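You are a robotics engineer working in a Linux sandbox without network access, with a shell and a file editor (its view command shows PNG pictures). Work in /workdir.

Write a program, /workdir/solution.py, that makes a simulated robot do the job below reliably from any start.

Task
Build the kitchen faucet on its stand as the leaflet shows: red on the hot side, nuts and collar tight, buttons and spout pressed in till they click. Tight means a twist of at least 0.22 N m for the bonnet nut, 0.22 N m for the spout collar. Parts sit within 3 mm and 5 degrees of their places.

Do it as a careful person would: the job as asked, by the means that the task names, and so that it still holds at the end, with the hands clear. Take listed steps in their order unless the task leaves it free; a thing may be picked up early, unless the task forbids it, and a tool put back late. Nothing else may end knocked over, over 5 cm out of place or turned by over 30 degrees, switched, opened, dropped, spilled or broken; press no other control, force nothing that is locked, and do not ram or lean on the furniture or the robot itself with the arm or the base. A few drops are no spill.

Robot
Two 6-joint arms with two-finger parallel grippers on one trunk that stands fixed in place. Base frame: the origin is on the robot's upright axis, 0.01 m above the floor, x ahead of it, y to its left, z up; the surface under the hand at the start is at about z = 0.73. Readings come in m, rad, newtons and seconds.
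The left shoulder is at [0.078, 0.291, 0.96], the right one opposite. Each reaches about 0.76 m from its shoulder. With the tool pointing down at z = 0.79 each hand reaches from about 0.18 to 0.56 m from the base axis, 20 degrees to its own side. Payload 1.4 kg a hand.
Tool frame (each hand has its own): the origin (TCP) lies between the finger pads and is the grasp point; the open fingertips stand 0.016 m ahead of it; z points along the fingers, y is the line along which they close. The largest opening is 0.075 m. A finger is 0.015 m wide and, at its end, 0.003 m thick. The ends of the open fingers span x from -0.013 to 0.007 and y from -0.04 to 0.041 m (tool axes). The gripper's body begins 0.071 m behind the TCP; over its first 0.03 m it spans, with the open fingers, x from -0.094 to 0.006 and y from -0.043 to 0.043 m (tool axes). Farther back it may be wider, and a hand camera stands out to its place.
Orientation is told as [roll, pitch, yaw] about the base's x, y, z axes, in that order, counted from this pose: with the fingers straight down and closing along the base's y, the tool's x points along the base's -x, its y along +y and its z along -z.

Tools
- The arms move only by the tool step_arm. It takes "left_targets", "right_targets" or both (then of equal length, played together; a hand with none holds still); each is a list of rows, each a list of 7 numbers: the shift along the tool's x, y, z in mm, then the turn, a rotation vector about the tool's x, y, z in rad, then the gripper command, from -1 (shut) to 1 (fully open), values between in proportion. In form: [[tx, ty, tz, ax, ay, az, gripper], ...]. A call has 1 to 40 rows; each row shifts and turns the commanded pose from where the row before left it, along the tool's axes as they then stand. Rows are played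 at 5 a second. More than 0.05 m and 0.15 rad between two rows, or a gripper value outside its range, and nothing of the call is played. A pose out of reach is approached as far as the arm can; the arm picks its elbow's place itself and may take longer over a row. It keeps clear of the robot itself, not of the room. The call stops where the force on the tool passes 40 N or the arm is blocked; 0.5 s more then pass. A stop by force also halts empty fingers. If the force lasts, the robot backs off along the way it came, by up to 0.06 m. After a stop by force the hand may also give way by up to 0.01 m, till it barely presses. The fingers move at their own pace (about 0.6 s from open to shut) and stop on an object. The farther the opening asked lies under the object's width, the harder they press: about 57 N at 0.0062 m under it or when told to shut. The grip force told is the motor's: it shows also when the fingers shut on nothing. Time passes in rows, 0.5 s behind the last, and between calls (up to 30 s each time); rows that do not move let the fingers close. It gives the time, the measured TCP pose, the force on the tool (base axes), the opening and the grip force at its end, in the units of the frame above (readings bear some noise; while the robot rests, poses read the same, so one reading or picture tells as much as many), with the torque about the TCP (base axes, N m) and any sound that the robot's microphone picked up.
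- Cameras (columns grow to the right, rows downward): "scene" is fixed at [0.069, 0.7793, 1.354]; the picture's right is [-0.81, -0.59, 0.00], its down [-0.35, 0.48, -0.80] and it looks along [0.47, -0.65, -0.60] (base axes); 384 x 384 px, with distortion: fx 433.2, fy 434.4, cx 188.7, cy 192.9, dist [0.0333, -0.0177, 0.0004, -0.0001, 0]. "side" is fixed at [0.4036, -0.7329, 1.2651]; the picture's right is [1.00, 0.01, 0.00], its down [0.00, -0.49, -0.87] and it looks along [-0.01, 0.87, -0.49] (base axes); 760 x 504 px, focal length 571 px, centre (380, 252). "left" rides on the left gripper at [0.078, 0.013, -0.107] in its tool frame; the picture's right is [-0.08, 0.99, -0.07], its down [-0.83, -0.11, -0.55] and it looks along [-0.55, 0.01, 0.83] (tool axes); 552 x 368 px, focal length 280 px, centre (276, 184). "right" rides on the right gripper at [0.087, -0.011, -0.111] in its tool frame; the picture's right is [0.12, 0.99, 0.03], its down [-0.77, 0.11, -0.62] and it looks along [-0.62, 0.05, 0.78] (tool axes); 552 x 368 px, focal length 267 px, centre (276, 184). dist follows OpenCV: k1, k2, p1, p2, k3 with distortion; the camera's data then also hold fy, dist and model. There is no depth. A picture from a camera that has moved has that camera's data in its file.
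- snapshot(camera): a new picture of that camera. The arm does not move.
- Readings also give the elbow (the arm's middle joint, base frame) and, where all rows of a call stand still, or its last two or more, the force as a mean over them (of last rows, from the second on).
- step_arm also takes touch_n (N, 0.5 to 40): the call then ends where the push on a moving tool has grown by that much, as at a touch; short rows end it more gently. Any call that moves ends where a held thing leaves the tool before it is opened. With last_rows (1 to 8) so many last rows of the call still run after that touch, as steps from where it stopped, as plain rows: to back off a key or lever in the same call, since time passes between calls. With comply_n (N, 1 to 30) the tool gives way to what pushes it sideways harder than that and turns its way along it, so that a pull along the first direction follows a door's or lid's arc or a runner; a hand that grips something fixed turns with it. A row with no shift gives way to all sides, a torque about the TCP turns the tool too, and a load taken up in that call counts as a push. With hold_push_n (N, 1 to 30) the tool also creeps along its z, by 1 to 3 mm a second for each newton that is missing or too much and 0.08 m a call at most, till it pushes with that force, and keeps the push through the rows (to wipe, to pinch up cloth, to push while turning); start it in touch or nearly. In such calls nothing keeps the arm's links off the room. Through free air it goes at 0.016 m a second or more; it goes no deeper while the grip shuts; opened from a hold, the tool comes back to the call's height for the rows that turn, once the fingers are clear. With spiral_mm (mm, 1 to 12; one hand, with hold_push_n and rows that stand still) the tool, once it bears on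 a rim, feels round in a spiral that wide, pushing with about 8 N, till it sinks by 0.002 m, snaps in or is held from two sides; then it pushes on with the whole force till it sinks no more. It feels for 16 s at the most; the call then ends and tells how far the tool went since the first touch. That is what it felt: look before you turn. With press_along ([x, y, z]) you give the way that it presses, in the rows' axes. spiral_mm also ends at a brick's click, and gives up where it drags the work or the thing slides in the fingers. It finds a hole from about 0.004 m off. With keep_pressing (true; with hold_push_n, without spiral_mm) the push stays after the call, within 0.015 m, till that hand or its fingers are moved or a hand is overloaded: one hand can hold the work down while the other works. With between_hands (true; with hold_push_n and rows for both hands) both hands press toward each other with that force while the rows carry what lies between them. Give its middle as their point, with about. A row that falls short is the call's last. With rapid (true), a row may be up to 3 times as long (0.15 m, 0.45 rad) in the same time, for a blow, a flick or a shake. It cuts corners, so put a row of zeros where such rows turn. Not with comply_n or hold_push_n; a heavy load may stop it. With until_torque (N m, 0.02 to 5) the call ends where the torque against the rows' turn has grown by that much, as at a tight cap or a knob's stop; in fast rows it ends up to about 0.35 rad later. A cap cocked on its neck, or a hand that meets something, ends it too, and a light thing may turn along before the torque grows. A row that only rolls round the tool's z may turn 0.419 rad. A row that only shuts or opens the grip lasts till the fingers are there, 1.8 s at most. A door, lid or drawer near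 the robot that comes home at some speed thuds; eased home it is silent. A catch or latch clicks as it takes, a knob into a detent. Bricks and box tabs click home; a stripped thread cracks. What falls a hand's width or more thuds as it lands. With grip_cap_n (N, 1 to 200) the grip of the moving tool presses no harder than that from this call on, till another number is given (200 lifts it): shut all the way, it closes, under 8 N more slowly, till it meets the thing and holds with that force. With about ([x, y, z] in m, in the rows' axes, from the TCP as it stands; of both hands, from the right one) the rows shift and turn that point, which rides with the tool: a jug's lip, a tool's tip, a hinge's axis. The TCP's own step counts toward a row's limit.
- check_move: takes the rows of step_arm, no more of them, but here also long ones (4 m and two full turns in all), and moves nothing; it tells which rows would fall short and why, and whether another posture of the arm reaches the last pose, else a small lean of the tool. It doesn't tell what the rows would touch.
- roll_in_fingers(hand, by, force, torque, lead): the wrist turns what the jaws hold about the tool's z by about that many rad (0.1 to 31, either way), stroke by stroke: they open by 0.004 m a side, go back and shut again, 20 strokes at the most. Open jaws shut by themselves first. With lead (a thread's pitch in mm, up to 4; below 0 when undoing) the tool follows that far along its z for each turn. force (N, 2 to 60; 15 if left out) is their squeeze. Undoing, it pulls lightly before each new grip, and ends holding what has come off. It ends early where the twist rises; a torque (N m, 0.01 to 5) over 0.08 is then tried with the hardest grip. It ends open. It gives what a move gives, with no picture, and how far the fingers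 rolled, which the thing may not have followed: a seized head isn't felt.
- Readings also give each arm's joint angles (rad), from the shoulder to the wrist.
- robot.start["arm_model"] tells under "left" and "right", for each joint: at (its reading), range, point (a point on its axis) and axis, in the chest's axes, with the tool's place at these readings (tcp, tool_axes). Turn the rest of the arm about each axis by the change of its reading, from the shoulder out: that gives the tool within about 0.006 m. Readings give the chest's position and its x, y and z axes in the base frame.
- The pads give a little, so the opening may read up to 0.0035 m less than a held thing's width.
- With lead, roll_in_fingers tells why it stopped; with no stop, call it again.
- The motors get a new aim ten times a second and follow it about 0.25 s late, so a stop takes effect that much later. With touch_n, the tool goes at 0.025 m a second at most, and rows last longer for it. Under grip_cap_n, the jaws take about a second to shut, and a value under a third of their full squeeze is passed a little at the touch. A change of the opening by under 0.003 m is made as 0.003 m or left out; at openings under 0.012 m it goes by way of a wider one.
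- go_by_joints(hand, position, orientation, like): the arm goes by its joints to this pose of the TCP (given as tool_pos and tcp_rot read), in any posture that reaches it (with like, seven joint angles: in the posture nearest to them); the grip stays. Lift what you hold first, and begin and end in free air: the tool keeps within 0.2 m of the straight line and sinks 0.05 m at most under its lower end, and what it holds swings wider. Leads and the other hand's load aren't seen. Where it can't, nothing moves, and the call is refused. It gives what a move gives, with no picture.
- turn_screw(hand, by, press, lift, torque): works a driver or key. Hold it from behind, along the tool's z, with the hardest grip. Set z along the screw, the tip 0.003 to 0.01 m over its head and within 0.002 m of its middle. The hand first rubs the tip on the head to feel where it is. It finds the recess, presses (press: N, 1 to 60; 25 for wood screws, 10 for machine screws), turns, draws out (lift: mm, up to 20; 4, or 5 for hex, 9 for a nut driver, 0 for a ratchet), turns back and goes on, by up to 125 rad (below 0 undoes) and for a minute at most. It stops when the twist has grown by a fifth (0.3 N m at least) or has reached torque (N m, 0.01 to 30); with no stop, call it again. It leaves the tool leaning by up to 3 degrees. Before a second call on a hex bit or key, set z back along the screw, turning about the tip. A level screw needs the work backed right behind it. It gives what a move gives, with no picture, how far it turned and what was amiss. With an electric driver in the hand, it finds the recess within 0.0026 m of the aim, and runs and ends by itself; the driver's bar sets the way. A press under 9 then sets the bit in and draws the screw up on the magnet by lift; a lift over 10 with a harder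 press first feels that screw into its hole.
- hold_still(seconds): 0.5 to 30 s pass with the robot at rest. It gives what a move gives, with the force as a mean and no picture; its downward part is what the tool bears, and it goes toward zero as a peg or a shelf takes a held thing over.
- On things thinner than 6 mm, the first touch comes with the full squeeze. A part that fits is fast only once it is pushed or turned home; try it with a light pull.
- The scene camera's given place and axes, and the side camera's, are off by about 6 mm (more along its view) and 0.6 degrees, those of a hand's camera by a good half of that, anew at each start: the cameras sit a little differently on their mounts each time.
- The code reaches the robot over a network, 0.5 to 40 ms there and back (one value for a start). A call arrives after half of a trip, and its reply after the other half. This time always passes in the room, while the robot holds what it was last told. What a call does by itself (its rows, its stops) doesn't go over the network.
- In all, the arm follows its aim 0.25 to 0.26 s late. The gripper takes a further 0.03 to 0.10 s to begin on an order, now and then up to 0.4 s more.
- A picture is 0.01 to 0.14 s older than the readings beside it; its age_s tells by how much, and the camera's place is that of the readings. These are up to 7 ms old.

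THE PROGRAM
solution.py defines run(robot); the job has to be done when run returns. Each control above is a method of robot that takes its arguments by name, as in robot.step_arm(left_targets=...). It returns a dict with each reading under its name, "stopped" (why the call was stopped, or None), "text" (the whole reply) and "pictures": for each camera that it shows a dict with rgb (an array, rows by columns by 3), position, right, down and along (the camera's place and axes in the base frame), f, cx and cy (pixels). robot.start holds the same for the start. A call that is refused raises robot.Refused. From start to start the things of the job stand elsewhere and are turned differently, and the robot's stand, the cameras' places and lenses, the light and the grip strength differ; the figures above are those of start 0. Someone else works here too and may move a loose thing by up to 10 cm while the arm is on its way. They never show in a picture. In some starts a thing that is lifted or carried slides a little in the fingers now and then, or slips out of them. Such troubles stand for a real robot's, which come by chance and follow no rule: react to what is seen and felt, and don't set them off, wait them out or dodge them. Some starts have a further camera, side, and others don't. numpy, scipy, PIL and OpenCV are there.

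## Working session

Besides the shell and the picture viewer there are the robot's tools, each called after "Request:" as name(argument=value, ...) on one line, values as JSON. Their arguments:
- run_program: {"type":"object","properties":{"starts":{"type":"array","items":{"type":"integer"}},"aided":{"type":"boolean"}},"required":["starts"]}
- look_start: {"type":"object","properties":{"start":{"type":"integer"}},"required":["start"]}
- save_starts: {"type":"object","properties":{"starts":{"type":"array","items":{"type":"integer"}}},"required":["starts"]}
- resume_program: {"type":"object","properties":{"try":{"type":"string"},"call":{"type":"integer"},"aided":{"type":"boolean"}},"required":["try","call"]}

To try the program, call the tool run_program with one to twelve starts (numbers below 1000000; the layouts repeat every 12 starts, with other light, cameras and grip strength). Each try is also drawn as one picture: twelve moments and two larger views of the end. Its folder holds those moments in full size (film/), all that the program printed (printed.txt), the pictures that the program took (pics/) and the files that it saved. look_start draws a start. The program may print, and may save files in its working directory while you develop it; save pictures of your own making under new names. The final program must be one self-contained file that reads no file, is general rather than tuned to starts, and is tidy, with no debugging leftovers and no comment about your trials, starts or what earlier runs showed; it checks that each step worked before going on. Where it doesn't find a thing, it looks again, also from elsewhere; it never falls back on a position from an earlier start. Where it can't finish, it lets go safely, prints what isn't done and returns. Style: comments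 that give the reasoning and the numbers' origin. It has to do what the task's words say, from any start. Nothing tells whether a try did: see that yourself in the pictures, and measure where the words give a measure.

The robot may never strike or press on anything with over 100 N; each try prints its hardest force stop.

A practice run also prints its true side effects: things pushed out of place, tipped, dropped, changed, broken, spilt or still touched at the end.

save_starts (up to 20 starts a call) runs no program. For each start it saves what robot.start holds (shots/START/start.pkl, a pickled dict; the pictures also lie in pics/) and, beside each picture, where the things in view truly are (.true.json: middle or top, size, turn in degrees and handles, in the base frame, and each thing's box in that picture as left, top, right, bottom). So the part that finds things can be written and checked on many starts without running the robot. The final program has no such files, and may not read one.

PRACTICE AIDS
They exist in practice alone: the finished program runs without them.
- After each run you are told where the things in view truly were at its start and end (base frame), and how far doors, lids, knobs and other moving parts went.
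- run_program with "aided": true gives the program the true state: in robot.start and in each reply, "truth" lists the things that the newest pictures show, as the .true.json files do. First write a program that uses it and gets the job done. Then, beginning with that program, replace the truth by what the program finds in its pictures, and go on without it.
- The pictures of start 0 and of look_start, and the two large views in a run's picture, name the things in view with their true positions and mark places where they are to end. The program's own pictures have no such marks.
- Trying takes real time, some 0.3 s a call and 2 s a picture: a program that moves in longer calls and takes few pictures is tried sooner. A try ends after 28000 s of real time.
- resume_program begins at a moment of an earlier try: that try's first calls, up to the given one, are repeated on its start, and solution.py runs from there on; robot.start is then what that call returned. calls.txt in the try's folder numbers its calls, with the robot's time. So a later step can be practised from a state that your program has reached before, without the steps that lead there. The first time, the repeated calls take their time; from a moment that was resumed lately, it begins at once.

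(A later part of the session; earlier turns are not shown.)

View /workdir/runs/062_start158/film.png

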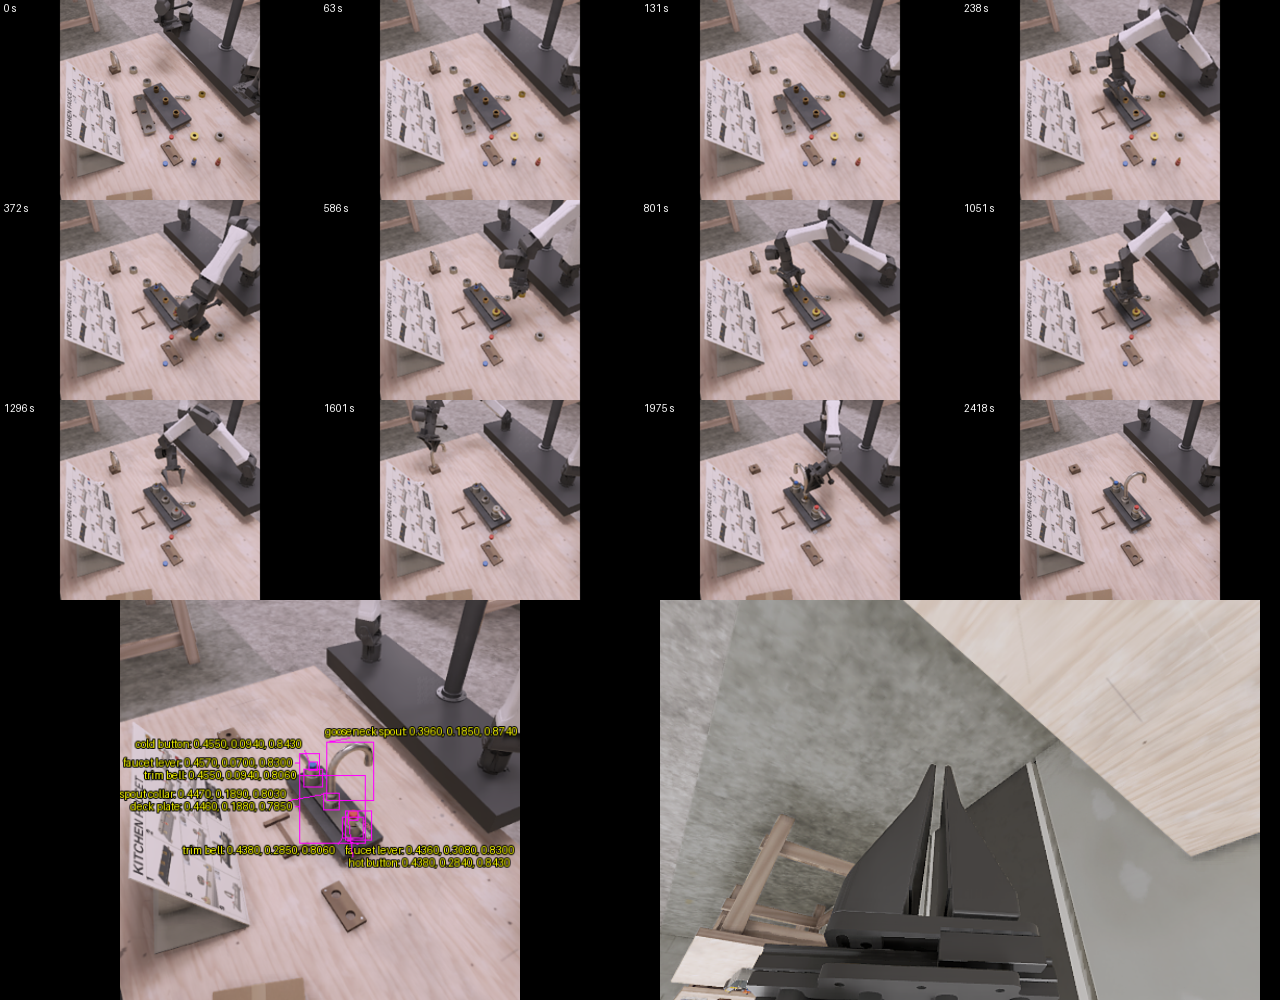

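Request:
run_program(starts=[160,162,164,168,169])

```text
start 160: the program ran to its end; ended at 4397 s after 1512 calls; force stops 0; side effects: fct collar is still touched; picture: runs/063_start160/film.png
truly, at the start (base frame, m): deck plate middle [0.623, 0.098, 0.75], turned -107.0 degrees; hot cartridge middle [0.253, 0.221, 0.762], turned 6.0 degrees; trim bell middle [0.364, 0.141, 0.748], turned -31.0 degrees; faucet lever middle [0.294, 0.017, 0.74], turned 177.0 degrees; cold cartridge middle [0.562, 0.261, 0.762], turned 89.0 degrees; trim bell middle [0.444, 0.501, 0.748], turned -165.0 degrees; faucet lever middle [0.498, -0.174, 0.74], turned -60.0 degrees; bonnet nut middle [0.621, 0.46, 0.741], turned -140.0 degrees; hot button middle [0.37, 0.202, 0.738], turned -95.0 degrees; bonnet nut middle [0.447, 0.35, 0.741], turned -83.0 degrees; cold button middle [0.48, 0.312, 0.738], turned -136.0 degrees; spout collar middle [0.431, -0.313, 0.745], turned -71.0 degrees; gooseneck spout middle [0.56, -0.291, 0.822], turned 173.0 degrees
truly, at the end (base frame, m): deck plate middle [0.489, 0.086, 0.779], turned -96.0 degrees; hot cartridge middle [0.5, 0.185, 0.809], turned 82.0 degrees; trim bell middle [0.364, 0.141, 0.748], turned -31.0 degrees; faucet lever middle [0.294, 0.017, 0.74], turned 177.0 degrees; cold cartridge middle [0.477, -0.013, 0.809], turned 83.0 degrees; trim bell middle [0.444, 0.501, 0.748], turned -165.0 degrees; faucet lever middle [0.498, -0.174, 0.74], turned -60.0 degrees; bonnet nut middle [0.5, 0.185, 0.799], turned 84.0 degrees; hot button middle [0.37, 0.202, 0.738], turned -95.0 degrees; bonnet nut middle [0.477, -0.013, 0.799], turned 142.0 degrees; cold button middle [0.48, 0.312, 0.738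], turned -136.0 degrees; spout collar middle [0.113, 0.01, 0.869], turned -11.0 degrees; gooseneck spout middle [0.56, -0.291, 0.822], turned 173.0 degrees
The nut is tight at 0.75 N m.
The nut is tight at 0.73 N m.
Trying again, since stopped in row 1 (right hand): the held thing left the tool; the commanded pose is now the measured one.
Trying again, since the collar is not to be found.
Trying again, since the collar is not to be found.
Trying again, since the collar is not to be found.
Trying again, since the collar is not to be found.
Trying again, since the collar is not to be found.
Trying again, since the collar is not to be found.
Stopped, since the collar is not to be found. Not fitted: collar, bell, bell, lever, lever, red button, blue button, spout.

start 162: the program ran to its end; ended at 2146 s after 1098 calls; force stops 0; side effects: none; picture: runs/063_start162/film.png
truly, at the start (base frame, m): deck plate middle [0.603, 0.185, 0.75], turned -83.0 degrees; hot cartridge middle [0.498, 0.54, 0.761], turned -74.0 degrees; trim bell middle [0.593, -0.006, 0.748], turned -61.0 degrees; faucet lever middle [0.527, -0.088, 0.74], turned 110.0 degrees; cold cartridge middle [0.353, 0.611, 0.761], turned 47.0 degrees; trim bell middle [0.409, 0.004, 0.748], turned 49.0 degrees; faucet lever middle [0.447, -0.288, 0.74], turned -91.0 degrees; bonnet nut middle [0.506, 0.349, 0.741], turned 167.0 degrees; hot button middle [0.554, 0.126, 0.738], turned 56.0 degrees; bonnet nut middle [0.355, 0.338, 0.741], turned 152.0 degrees; cold button middle [0.277, 0.36, 0.738], turned -150.0 degrees; spout collar middle [0.627, 0.562, 0.745], turned -63.0 degrees; gooseneck spout middle [0.573, -0.187, 0.818], turned 176.0 degrees
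truly, at the end (base frame, m): deck plate middle [0.482, 0.187, 0.778], turned -94.0 degrees; hot cartridge middle [0.491, 0.283, 0.806], turned -94.0 degrees; trim bell middle [0.476, 0.094, 0.799], turned -35.0 degrees; faucet lever middle [0.492, 0.306, 0.822], turned 86.0 degrees; cold cartridge middle [0.477, 0.093, 0.806], turned -95.0 degrees; trim bell middle [0.491, 0.283, 0.799], turned 87.0 degrees; faucet lever middle [0.475, 0.07, 0.822], turned -96.0 degrees; hot button middle [0.491, 0.283, 0.835], turned 111.0 degrees; bonnet nut middle [0.477, 0.093, 0.796], turned -111.0 degrees; cold button middle [0.477, 0.093, 0.835], turned 116.0 degrees; spout collar middle [0.484, 0.188, 0.795], turned 12.0 degrees; gooseneck spout middle [0.433, 0.192, 0.866], turned -94.0 degrees
The nut is tight at 0.42 N m.
The nut is tight at 0.44 N m.
The collar is tight at 0.77 N m.
Trying again, since the red button is not where it was.
Heard: snap.
Heard: snap.
Heard: snap.
The faucet is built.

start 164: the program ran to its end; ended at 2325 s after 1217 calls; force stops 0; side effects: none; picture: runs/063_start164/film.png
truly, at the start (base frame, m): deck plate middle [0.418, 0.55, 0.762], turned -60.0 degrees; hot cartridge middle [0.098, 0.682, 0.774], turned -141.0 degrees; trim bell middle [0.497, 0.3, 0.76], turned 97.0 degrees; faucet lever middle [0.556, 0.408, 0.752], turned 160.0 degrees; cold cartridge middle [0.155, 0.626, 0.774], turned -124.0 degrees; trim bell middle [0.757, 0.3, 0.76], turned 14.0 degrees; faucet lever middle [0.305, 0.164, 0.752], turned 13.0 degrees; bonnet nut middle [0.311, 0.699, 0.753], turned -118.0 degrees; hot button middle [0.188, 0.464, 0.75], turned 114.0 degrees; bonnet nut middle [-0.012, 0.5, 0.753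], turned -169.0 degrees; cold button middle [0.229, 0.833, 0.75], turned 116.0 degrees; spout collar middle [0.024, 0.731, 0.757], turned -98.0 degrees; gooseneck spout middle [0.651, 0.297, 0.832], turned -136.0 degrees
truly, at the end (base frame, m): deck plate middle [0.312, 0.477, 0.79], turned 134.0 degrees; hot cartridge middle [0.244, 0.548, 0.82], turned 135.0 degrees; trim bell middle [0.243, 0.548, 0.812], turned 176.0 degrees; faucet lever middle [0.397, 0.391, 0.836], turned -47.0 degrees; cold cartridge middle [0.38, 0.409, 0.82], turned 133.0 degrees; trim bell middle [0.382, 0.408, 0.812], turned 37.0 degrees; faucet lever middle [0.226, 0.565, 0.836], turned 135.0 degrees; bonnet nut middle [0.381, 0.409, 0.81], turned -61.0 degrees; hot button middle [0.244, 0.548, 0.85], turned 68.0 degrees; bonnet nut middle [0.244, 0.548, 0.81], turned 156.0 degrees; cold button middle [0.38, 0.409, 0.85], turned 85.0 degrees; spout collar middle [0.312, 0.478, 0.809], turned -43.0 degrees; gooseneck spout middle [0.304, 0.432, 0.786], turned 10.0 degrees
Heard: thud.
Trying again, since stopped in row 8 (left hand): the held thing left the tool; the commanded pose is now the measured one.
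The nut is tight at 0.72 N m.
The nut is tight at 0.54 N m.
The collar is tight at 0.48 N m.
Heard: snap.
Heard: snap.
Trying again, since the spout does not go home.
Trying again, since the spout has come down beside its seat.
Trying again, since the spout does not go home.
Trying again, since the spout does not go home.
Trying again, since the spout does not go home.
Trying again, since the spout does not go home.
Trying again, since the spout does not go home.
Stopped, since the spout does not go home. Not fitted: spout.

start 168: the program ran to its end; ended at 1709 s after 869 calls; force stops 0; side effects: none; picture: runs/063_start168/film.png
truly, at the start (base frame, m): deck plate middle [0.59, 0.141, 0.748], turned -79.0 degrees; hot cartridge middle [0.317, 0.412, 0.761], turned 73.0 degrees; trim bell middle [0.548, -0.077, 0.747], turned -118.0 degrees; faucet lever middle [0.342, 0.079, 0.738], turned 149.0 degrees; cold cartridge middle [0.525, 0.473, 0.761], turned -48.0 degrees; trim bell middle [0.397, -0.263, 0.747], turned 13.0 degrees; faucet lever middle [0.37, -0.053, 0.738], turned 108.0 degrees; bonnet nut middle [0.229, 0.372, 0.739], turned -168.0 degrees; hot button middle [0.532, 0.294, 0.736], turned -15.0 degrees; bonnet nut middle [0.386, 0.131, 0.739], turned -21.0 degrees; cold button middle [0.486, 0.432, 0.736], turned -110.0 degrees; spout collar middle [0.408, 0.361, 0.743], turned -81.0 degrees; gooseneck spout middle [0.637, -0.205, 0.821], turned -173.0 degrees
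truly, at the end (base frame, m): deck plate middle [0.475, 0.143, 0.778], turned -83.0 degrees; hot cartridge middle [0.463, 0.243, 0.808], turned 96.0 degrees; trim bell middle [0.463, 0.243, 0.8], turned -68.0 degrees; faucet lever middle [0.46, 0.268, 0.826], turned 96.0 degrees; cold cartridge middle [0.489, 0.042, 0.808], turned -84.0 degrees; trim bell middle [0.488, 0.041, 0.8], turned 43.0 degrees; faucet lever middle [0.492, 0.017, 0.825], turned -83.0 degrees; bonnet nut middle [0.463, 0.243, 0.798], turned -171.0 degrees; hot button middle [0.463, 0.243, 0.84], turned -23.0 degrees; bonnet nut middle [0.489, 0.042, 0.798], turned -84.0 degrees; cold button middle [0.489, 0.042, 0.84], turned 153.0 degrees; spout collar middle [0.476, 0.142, 0.797], turned -153.0 degrees; gooseneck spout middle [0.423, 0.135, 0.873], turned -83.0 degrees
The nut is tight at 0.51 N m.
Trying again, since the nut is not where it was.
The nut is tight at 0.73 N m.
The collar is tight at 1.17 N m.
Heard: snap.
Heard: snap.
Heard: snap.
The faucet is built.

start 169: the program ran to its end; ended at 1999 s after 1031 calls; force stops 0; side effects: none; picture: runs/063_start169/film.png
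truly, at the start (base frame, m): deck plate middle [0.61, 0.042, 0.752], turned -86.0 degrees; hot cartridge middle [0.429, 0.201, 0.765], turned -2.0 degrees; trim bell middle [0.409, 0.427, 0.751], turned 92.0 degrees; faucet lever middle [0.658, -0.171, 0.742], turned -84.0 degrees; cold cartridge middle [0.384, 0.284, 0.765], turned -174.0 degrees; trim bell middle [0.438, -0.297, 0.751], turned 77.0 degrees; faucet lever middle [0.35, 0.061, 0.742], turned 110.0 degrees; bonnet nut middle [0.697, 0.403, 0.743], turned 101.0 degrees; hot button middle [0.474, 0.266, 0.74], turned 54.0 degrees; bonnet nut middle [0.5, 0.319, 0.743], turned 116.0 degrees; cold button middle [0.447, 0.291, 0.74], turned -150.0 degrees; spout collar middle [0.39, -0.174, 0.747], turned -42.0 degrees; gooseneck spout middle [0.571, -0.304, 0.825], turned 175.0 degrees
truly, at the end (base frame, m): deck plate middle [0.488, 0.071, 0.782], turned -95.0 degrees; hot cartridge middle [0.497, 0.171, 0.813], turned -96.0 degrees; trim bell middle [0.497, 0.172, 0.805], turned 57.0 degrees; faucet lever middle [0.477, -0.057, 0.83], turned -94.0 degrees; cold cartridge middle [0.479, -0.031, 0.813], turned 86.0 degrees; trim bell middle [0.48, -0.031, 0.805], turned 120.0 degrees; faucet lever middle [0.5, 0.197, 0.83], turned 84.0 degrees; bonnet nut middle [0.497, 0.171, 0.802], turned 68.0 degrees; hot button middle [0.497, 0.171, 0.844], turned 5.0 degrees; bonnet nut middle [0.48, -0.031, 0.802], turned 79.0 degrees; cold button middle [0.479, -0.031, 0.844], turned 130.0 degrees; spout collar middle [0.488, 0.07, 0.801], turned -23.0 degrees; gooseneck spout middle [0.435, 0.074, 0.877], turned -95.0 degrees
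The nut is tight at 0.57 N m.
The nut is tight at 0.61 N m.
The collar is tight at 0.93 N m.
Heard: snap.
Heard: snap.
Heard: snap.
The faucet is built.
```

View /workdir/runs/063_start160/film.png

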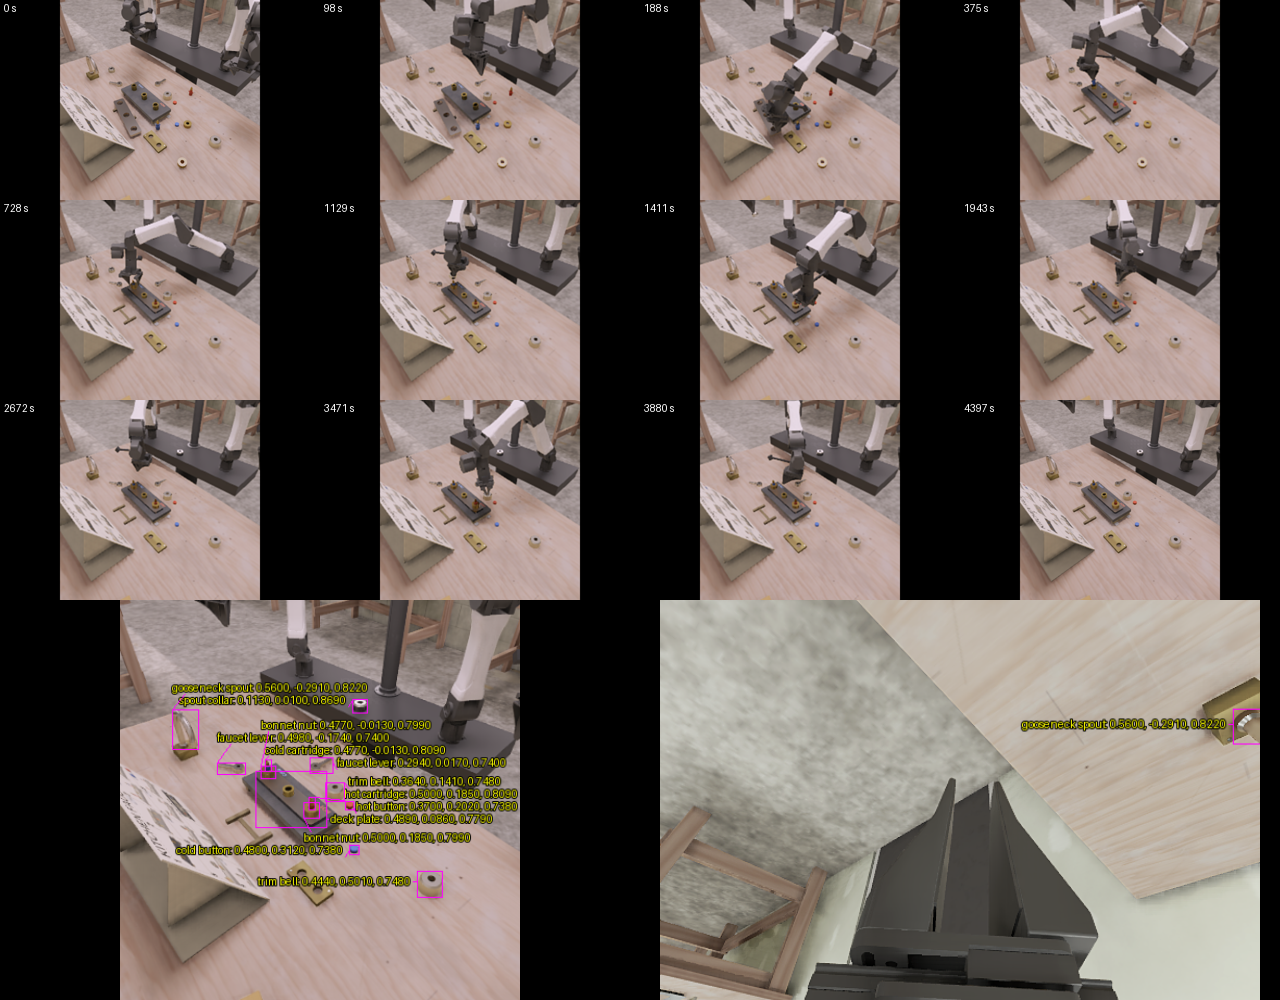

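View /workdir/runs/063_start164/film.png

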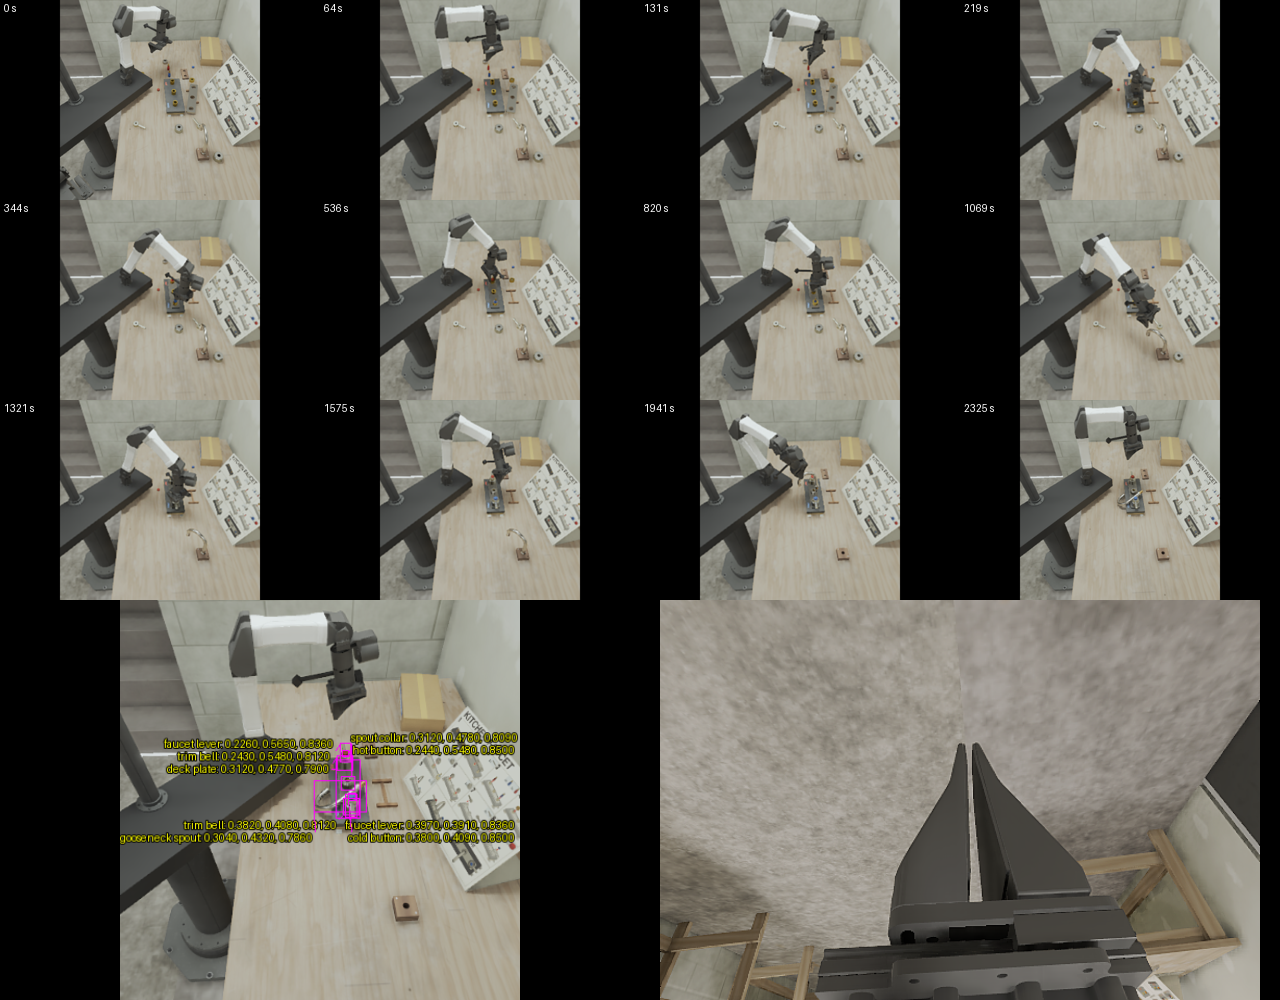

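```bash
cd /workdir; cmp solution.py runs/063_start169/solution.py && echo same
```

```text
same
```

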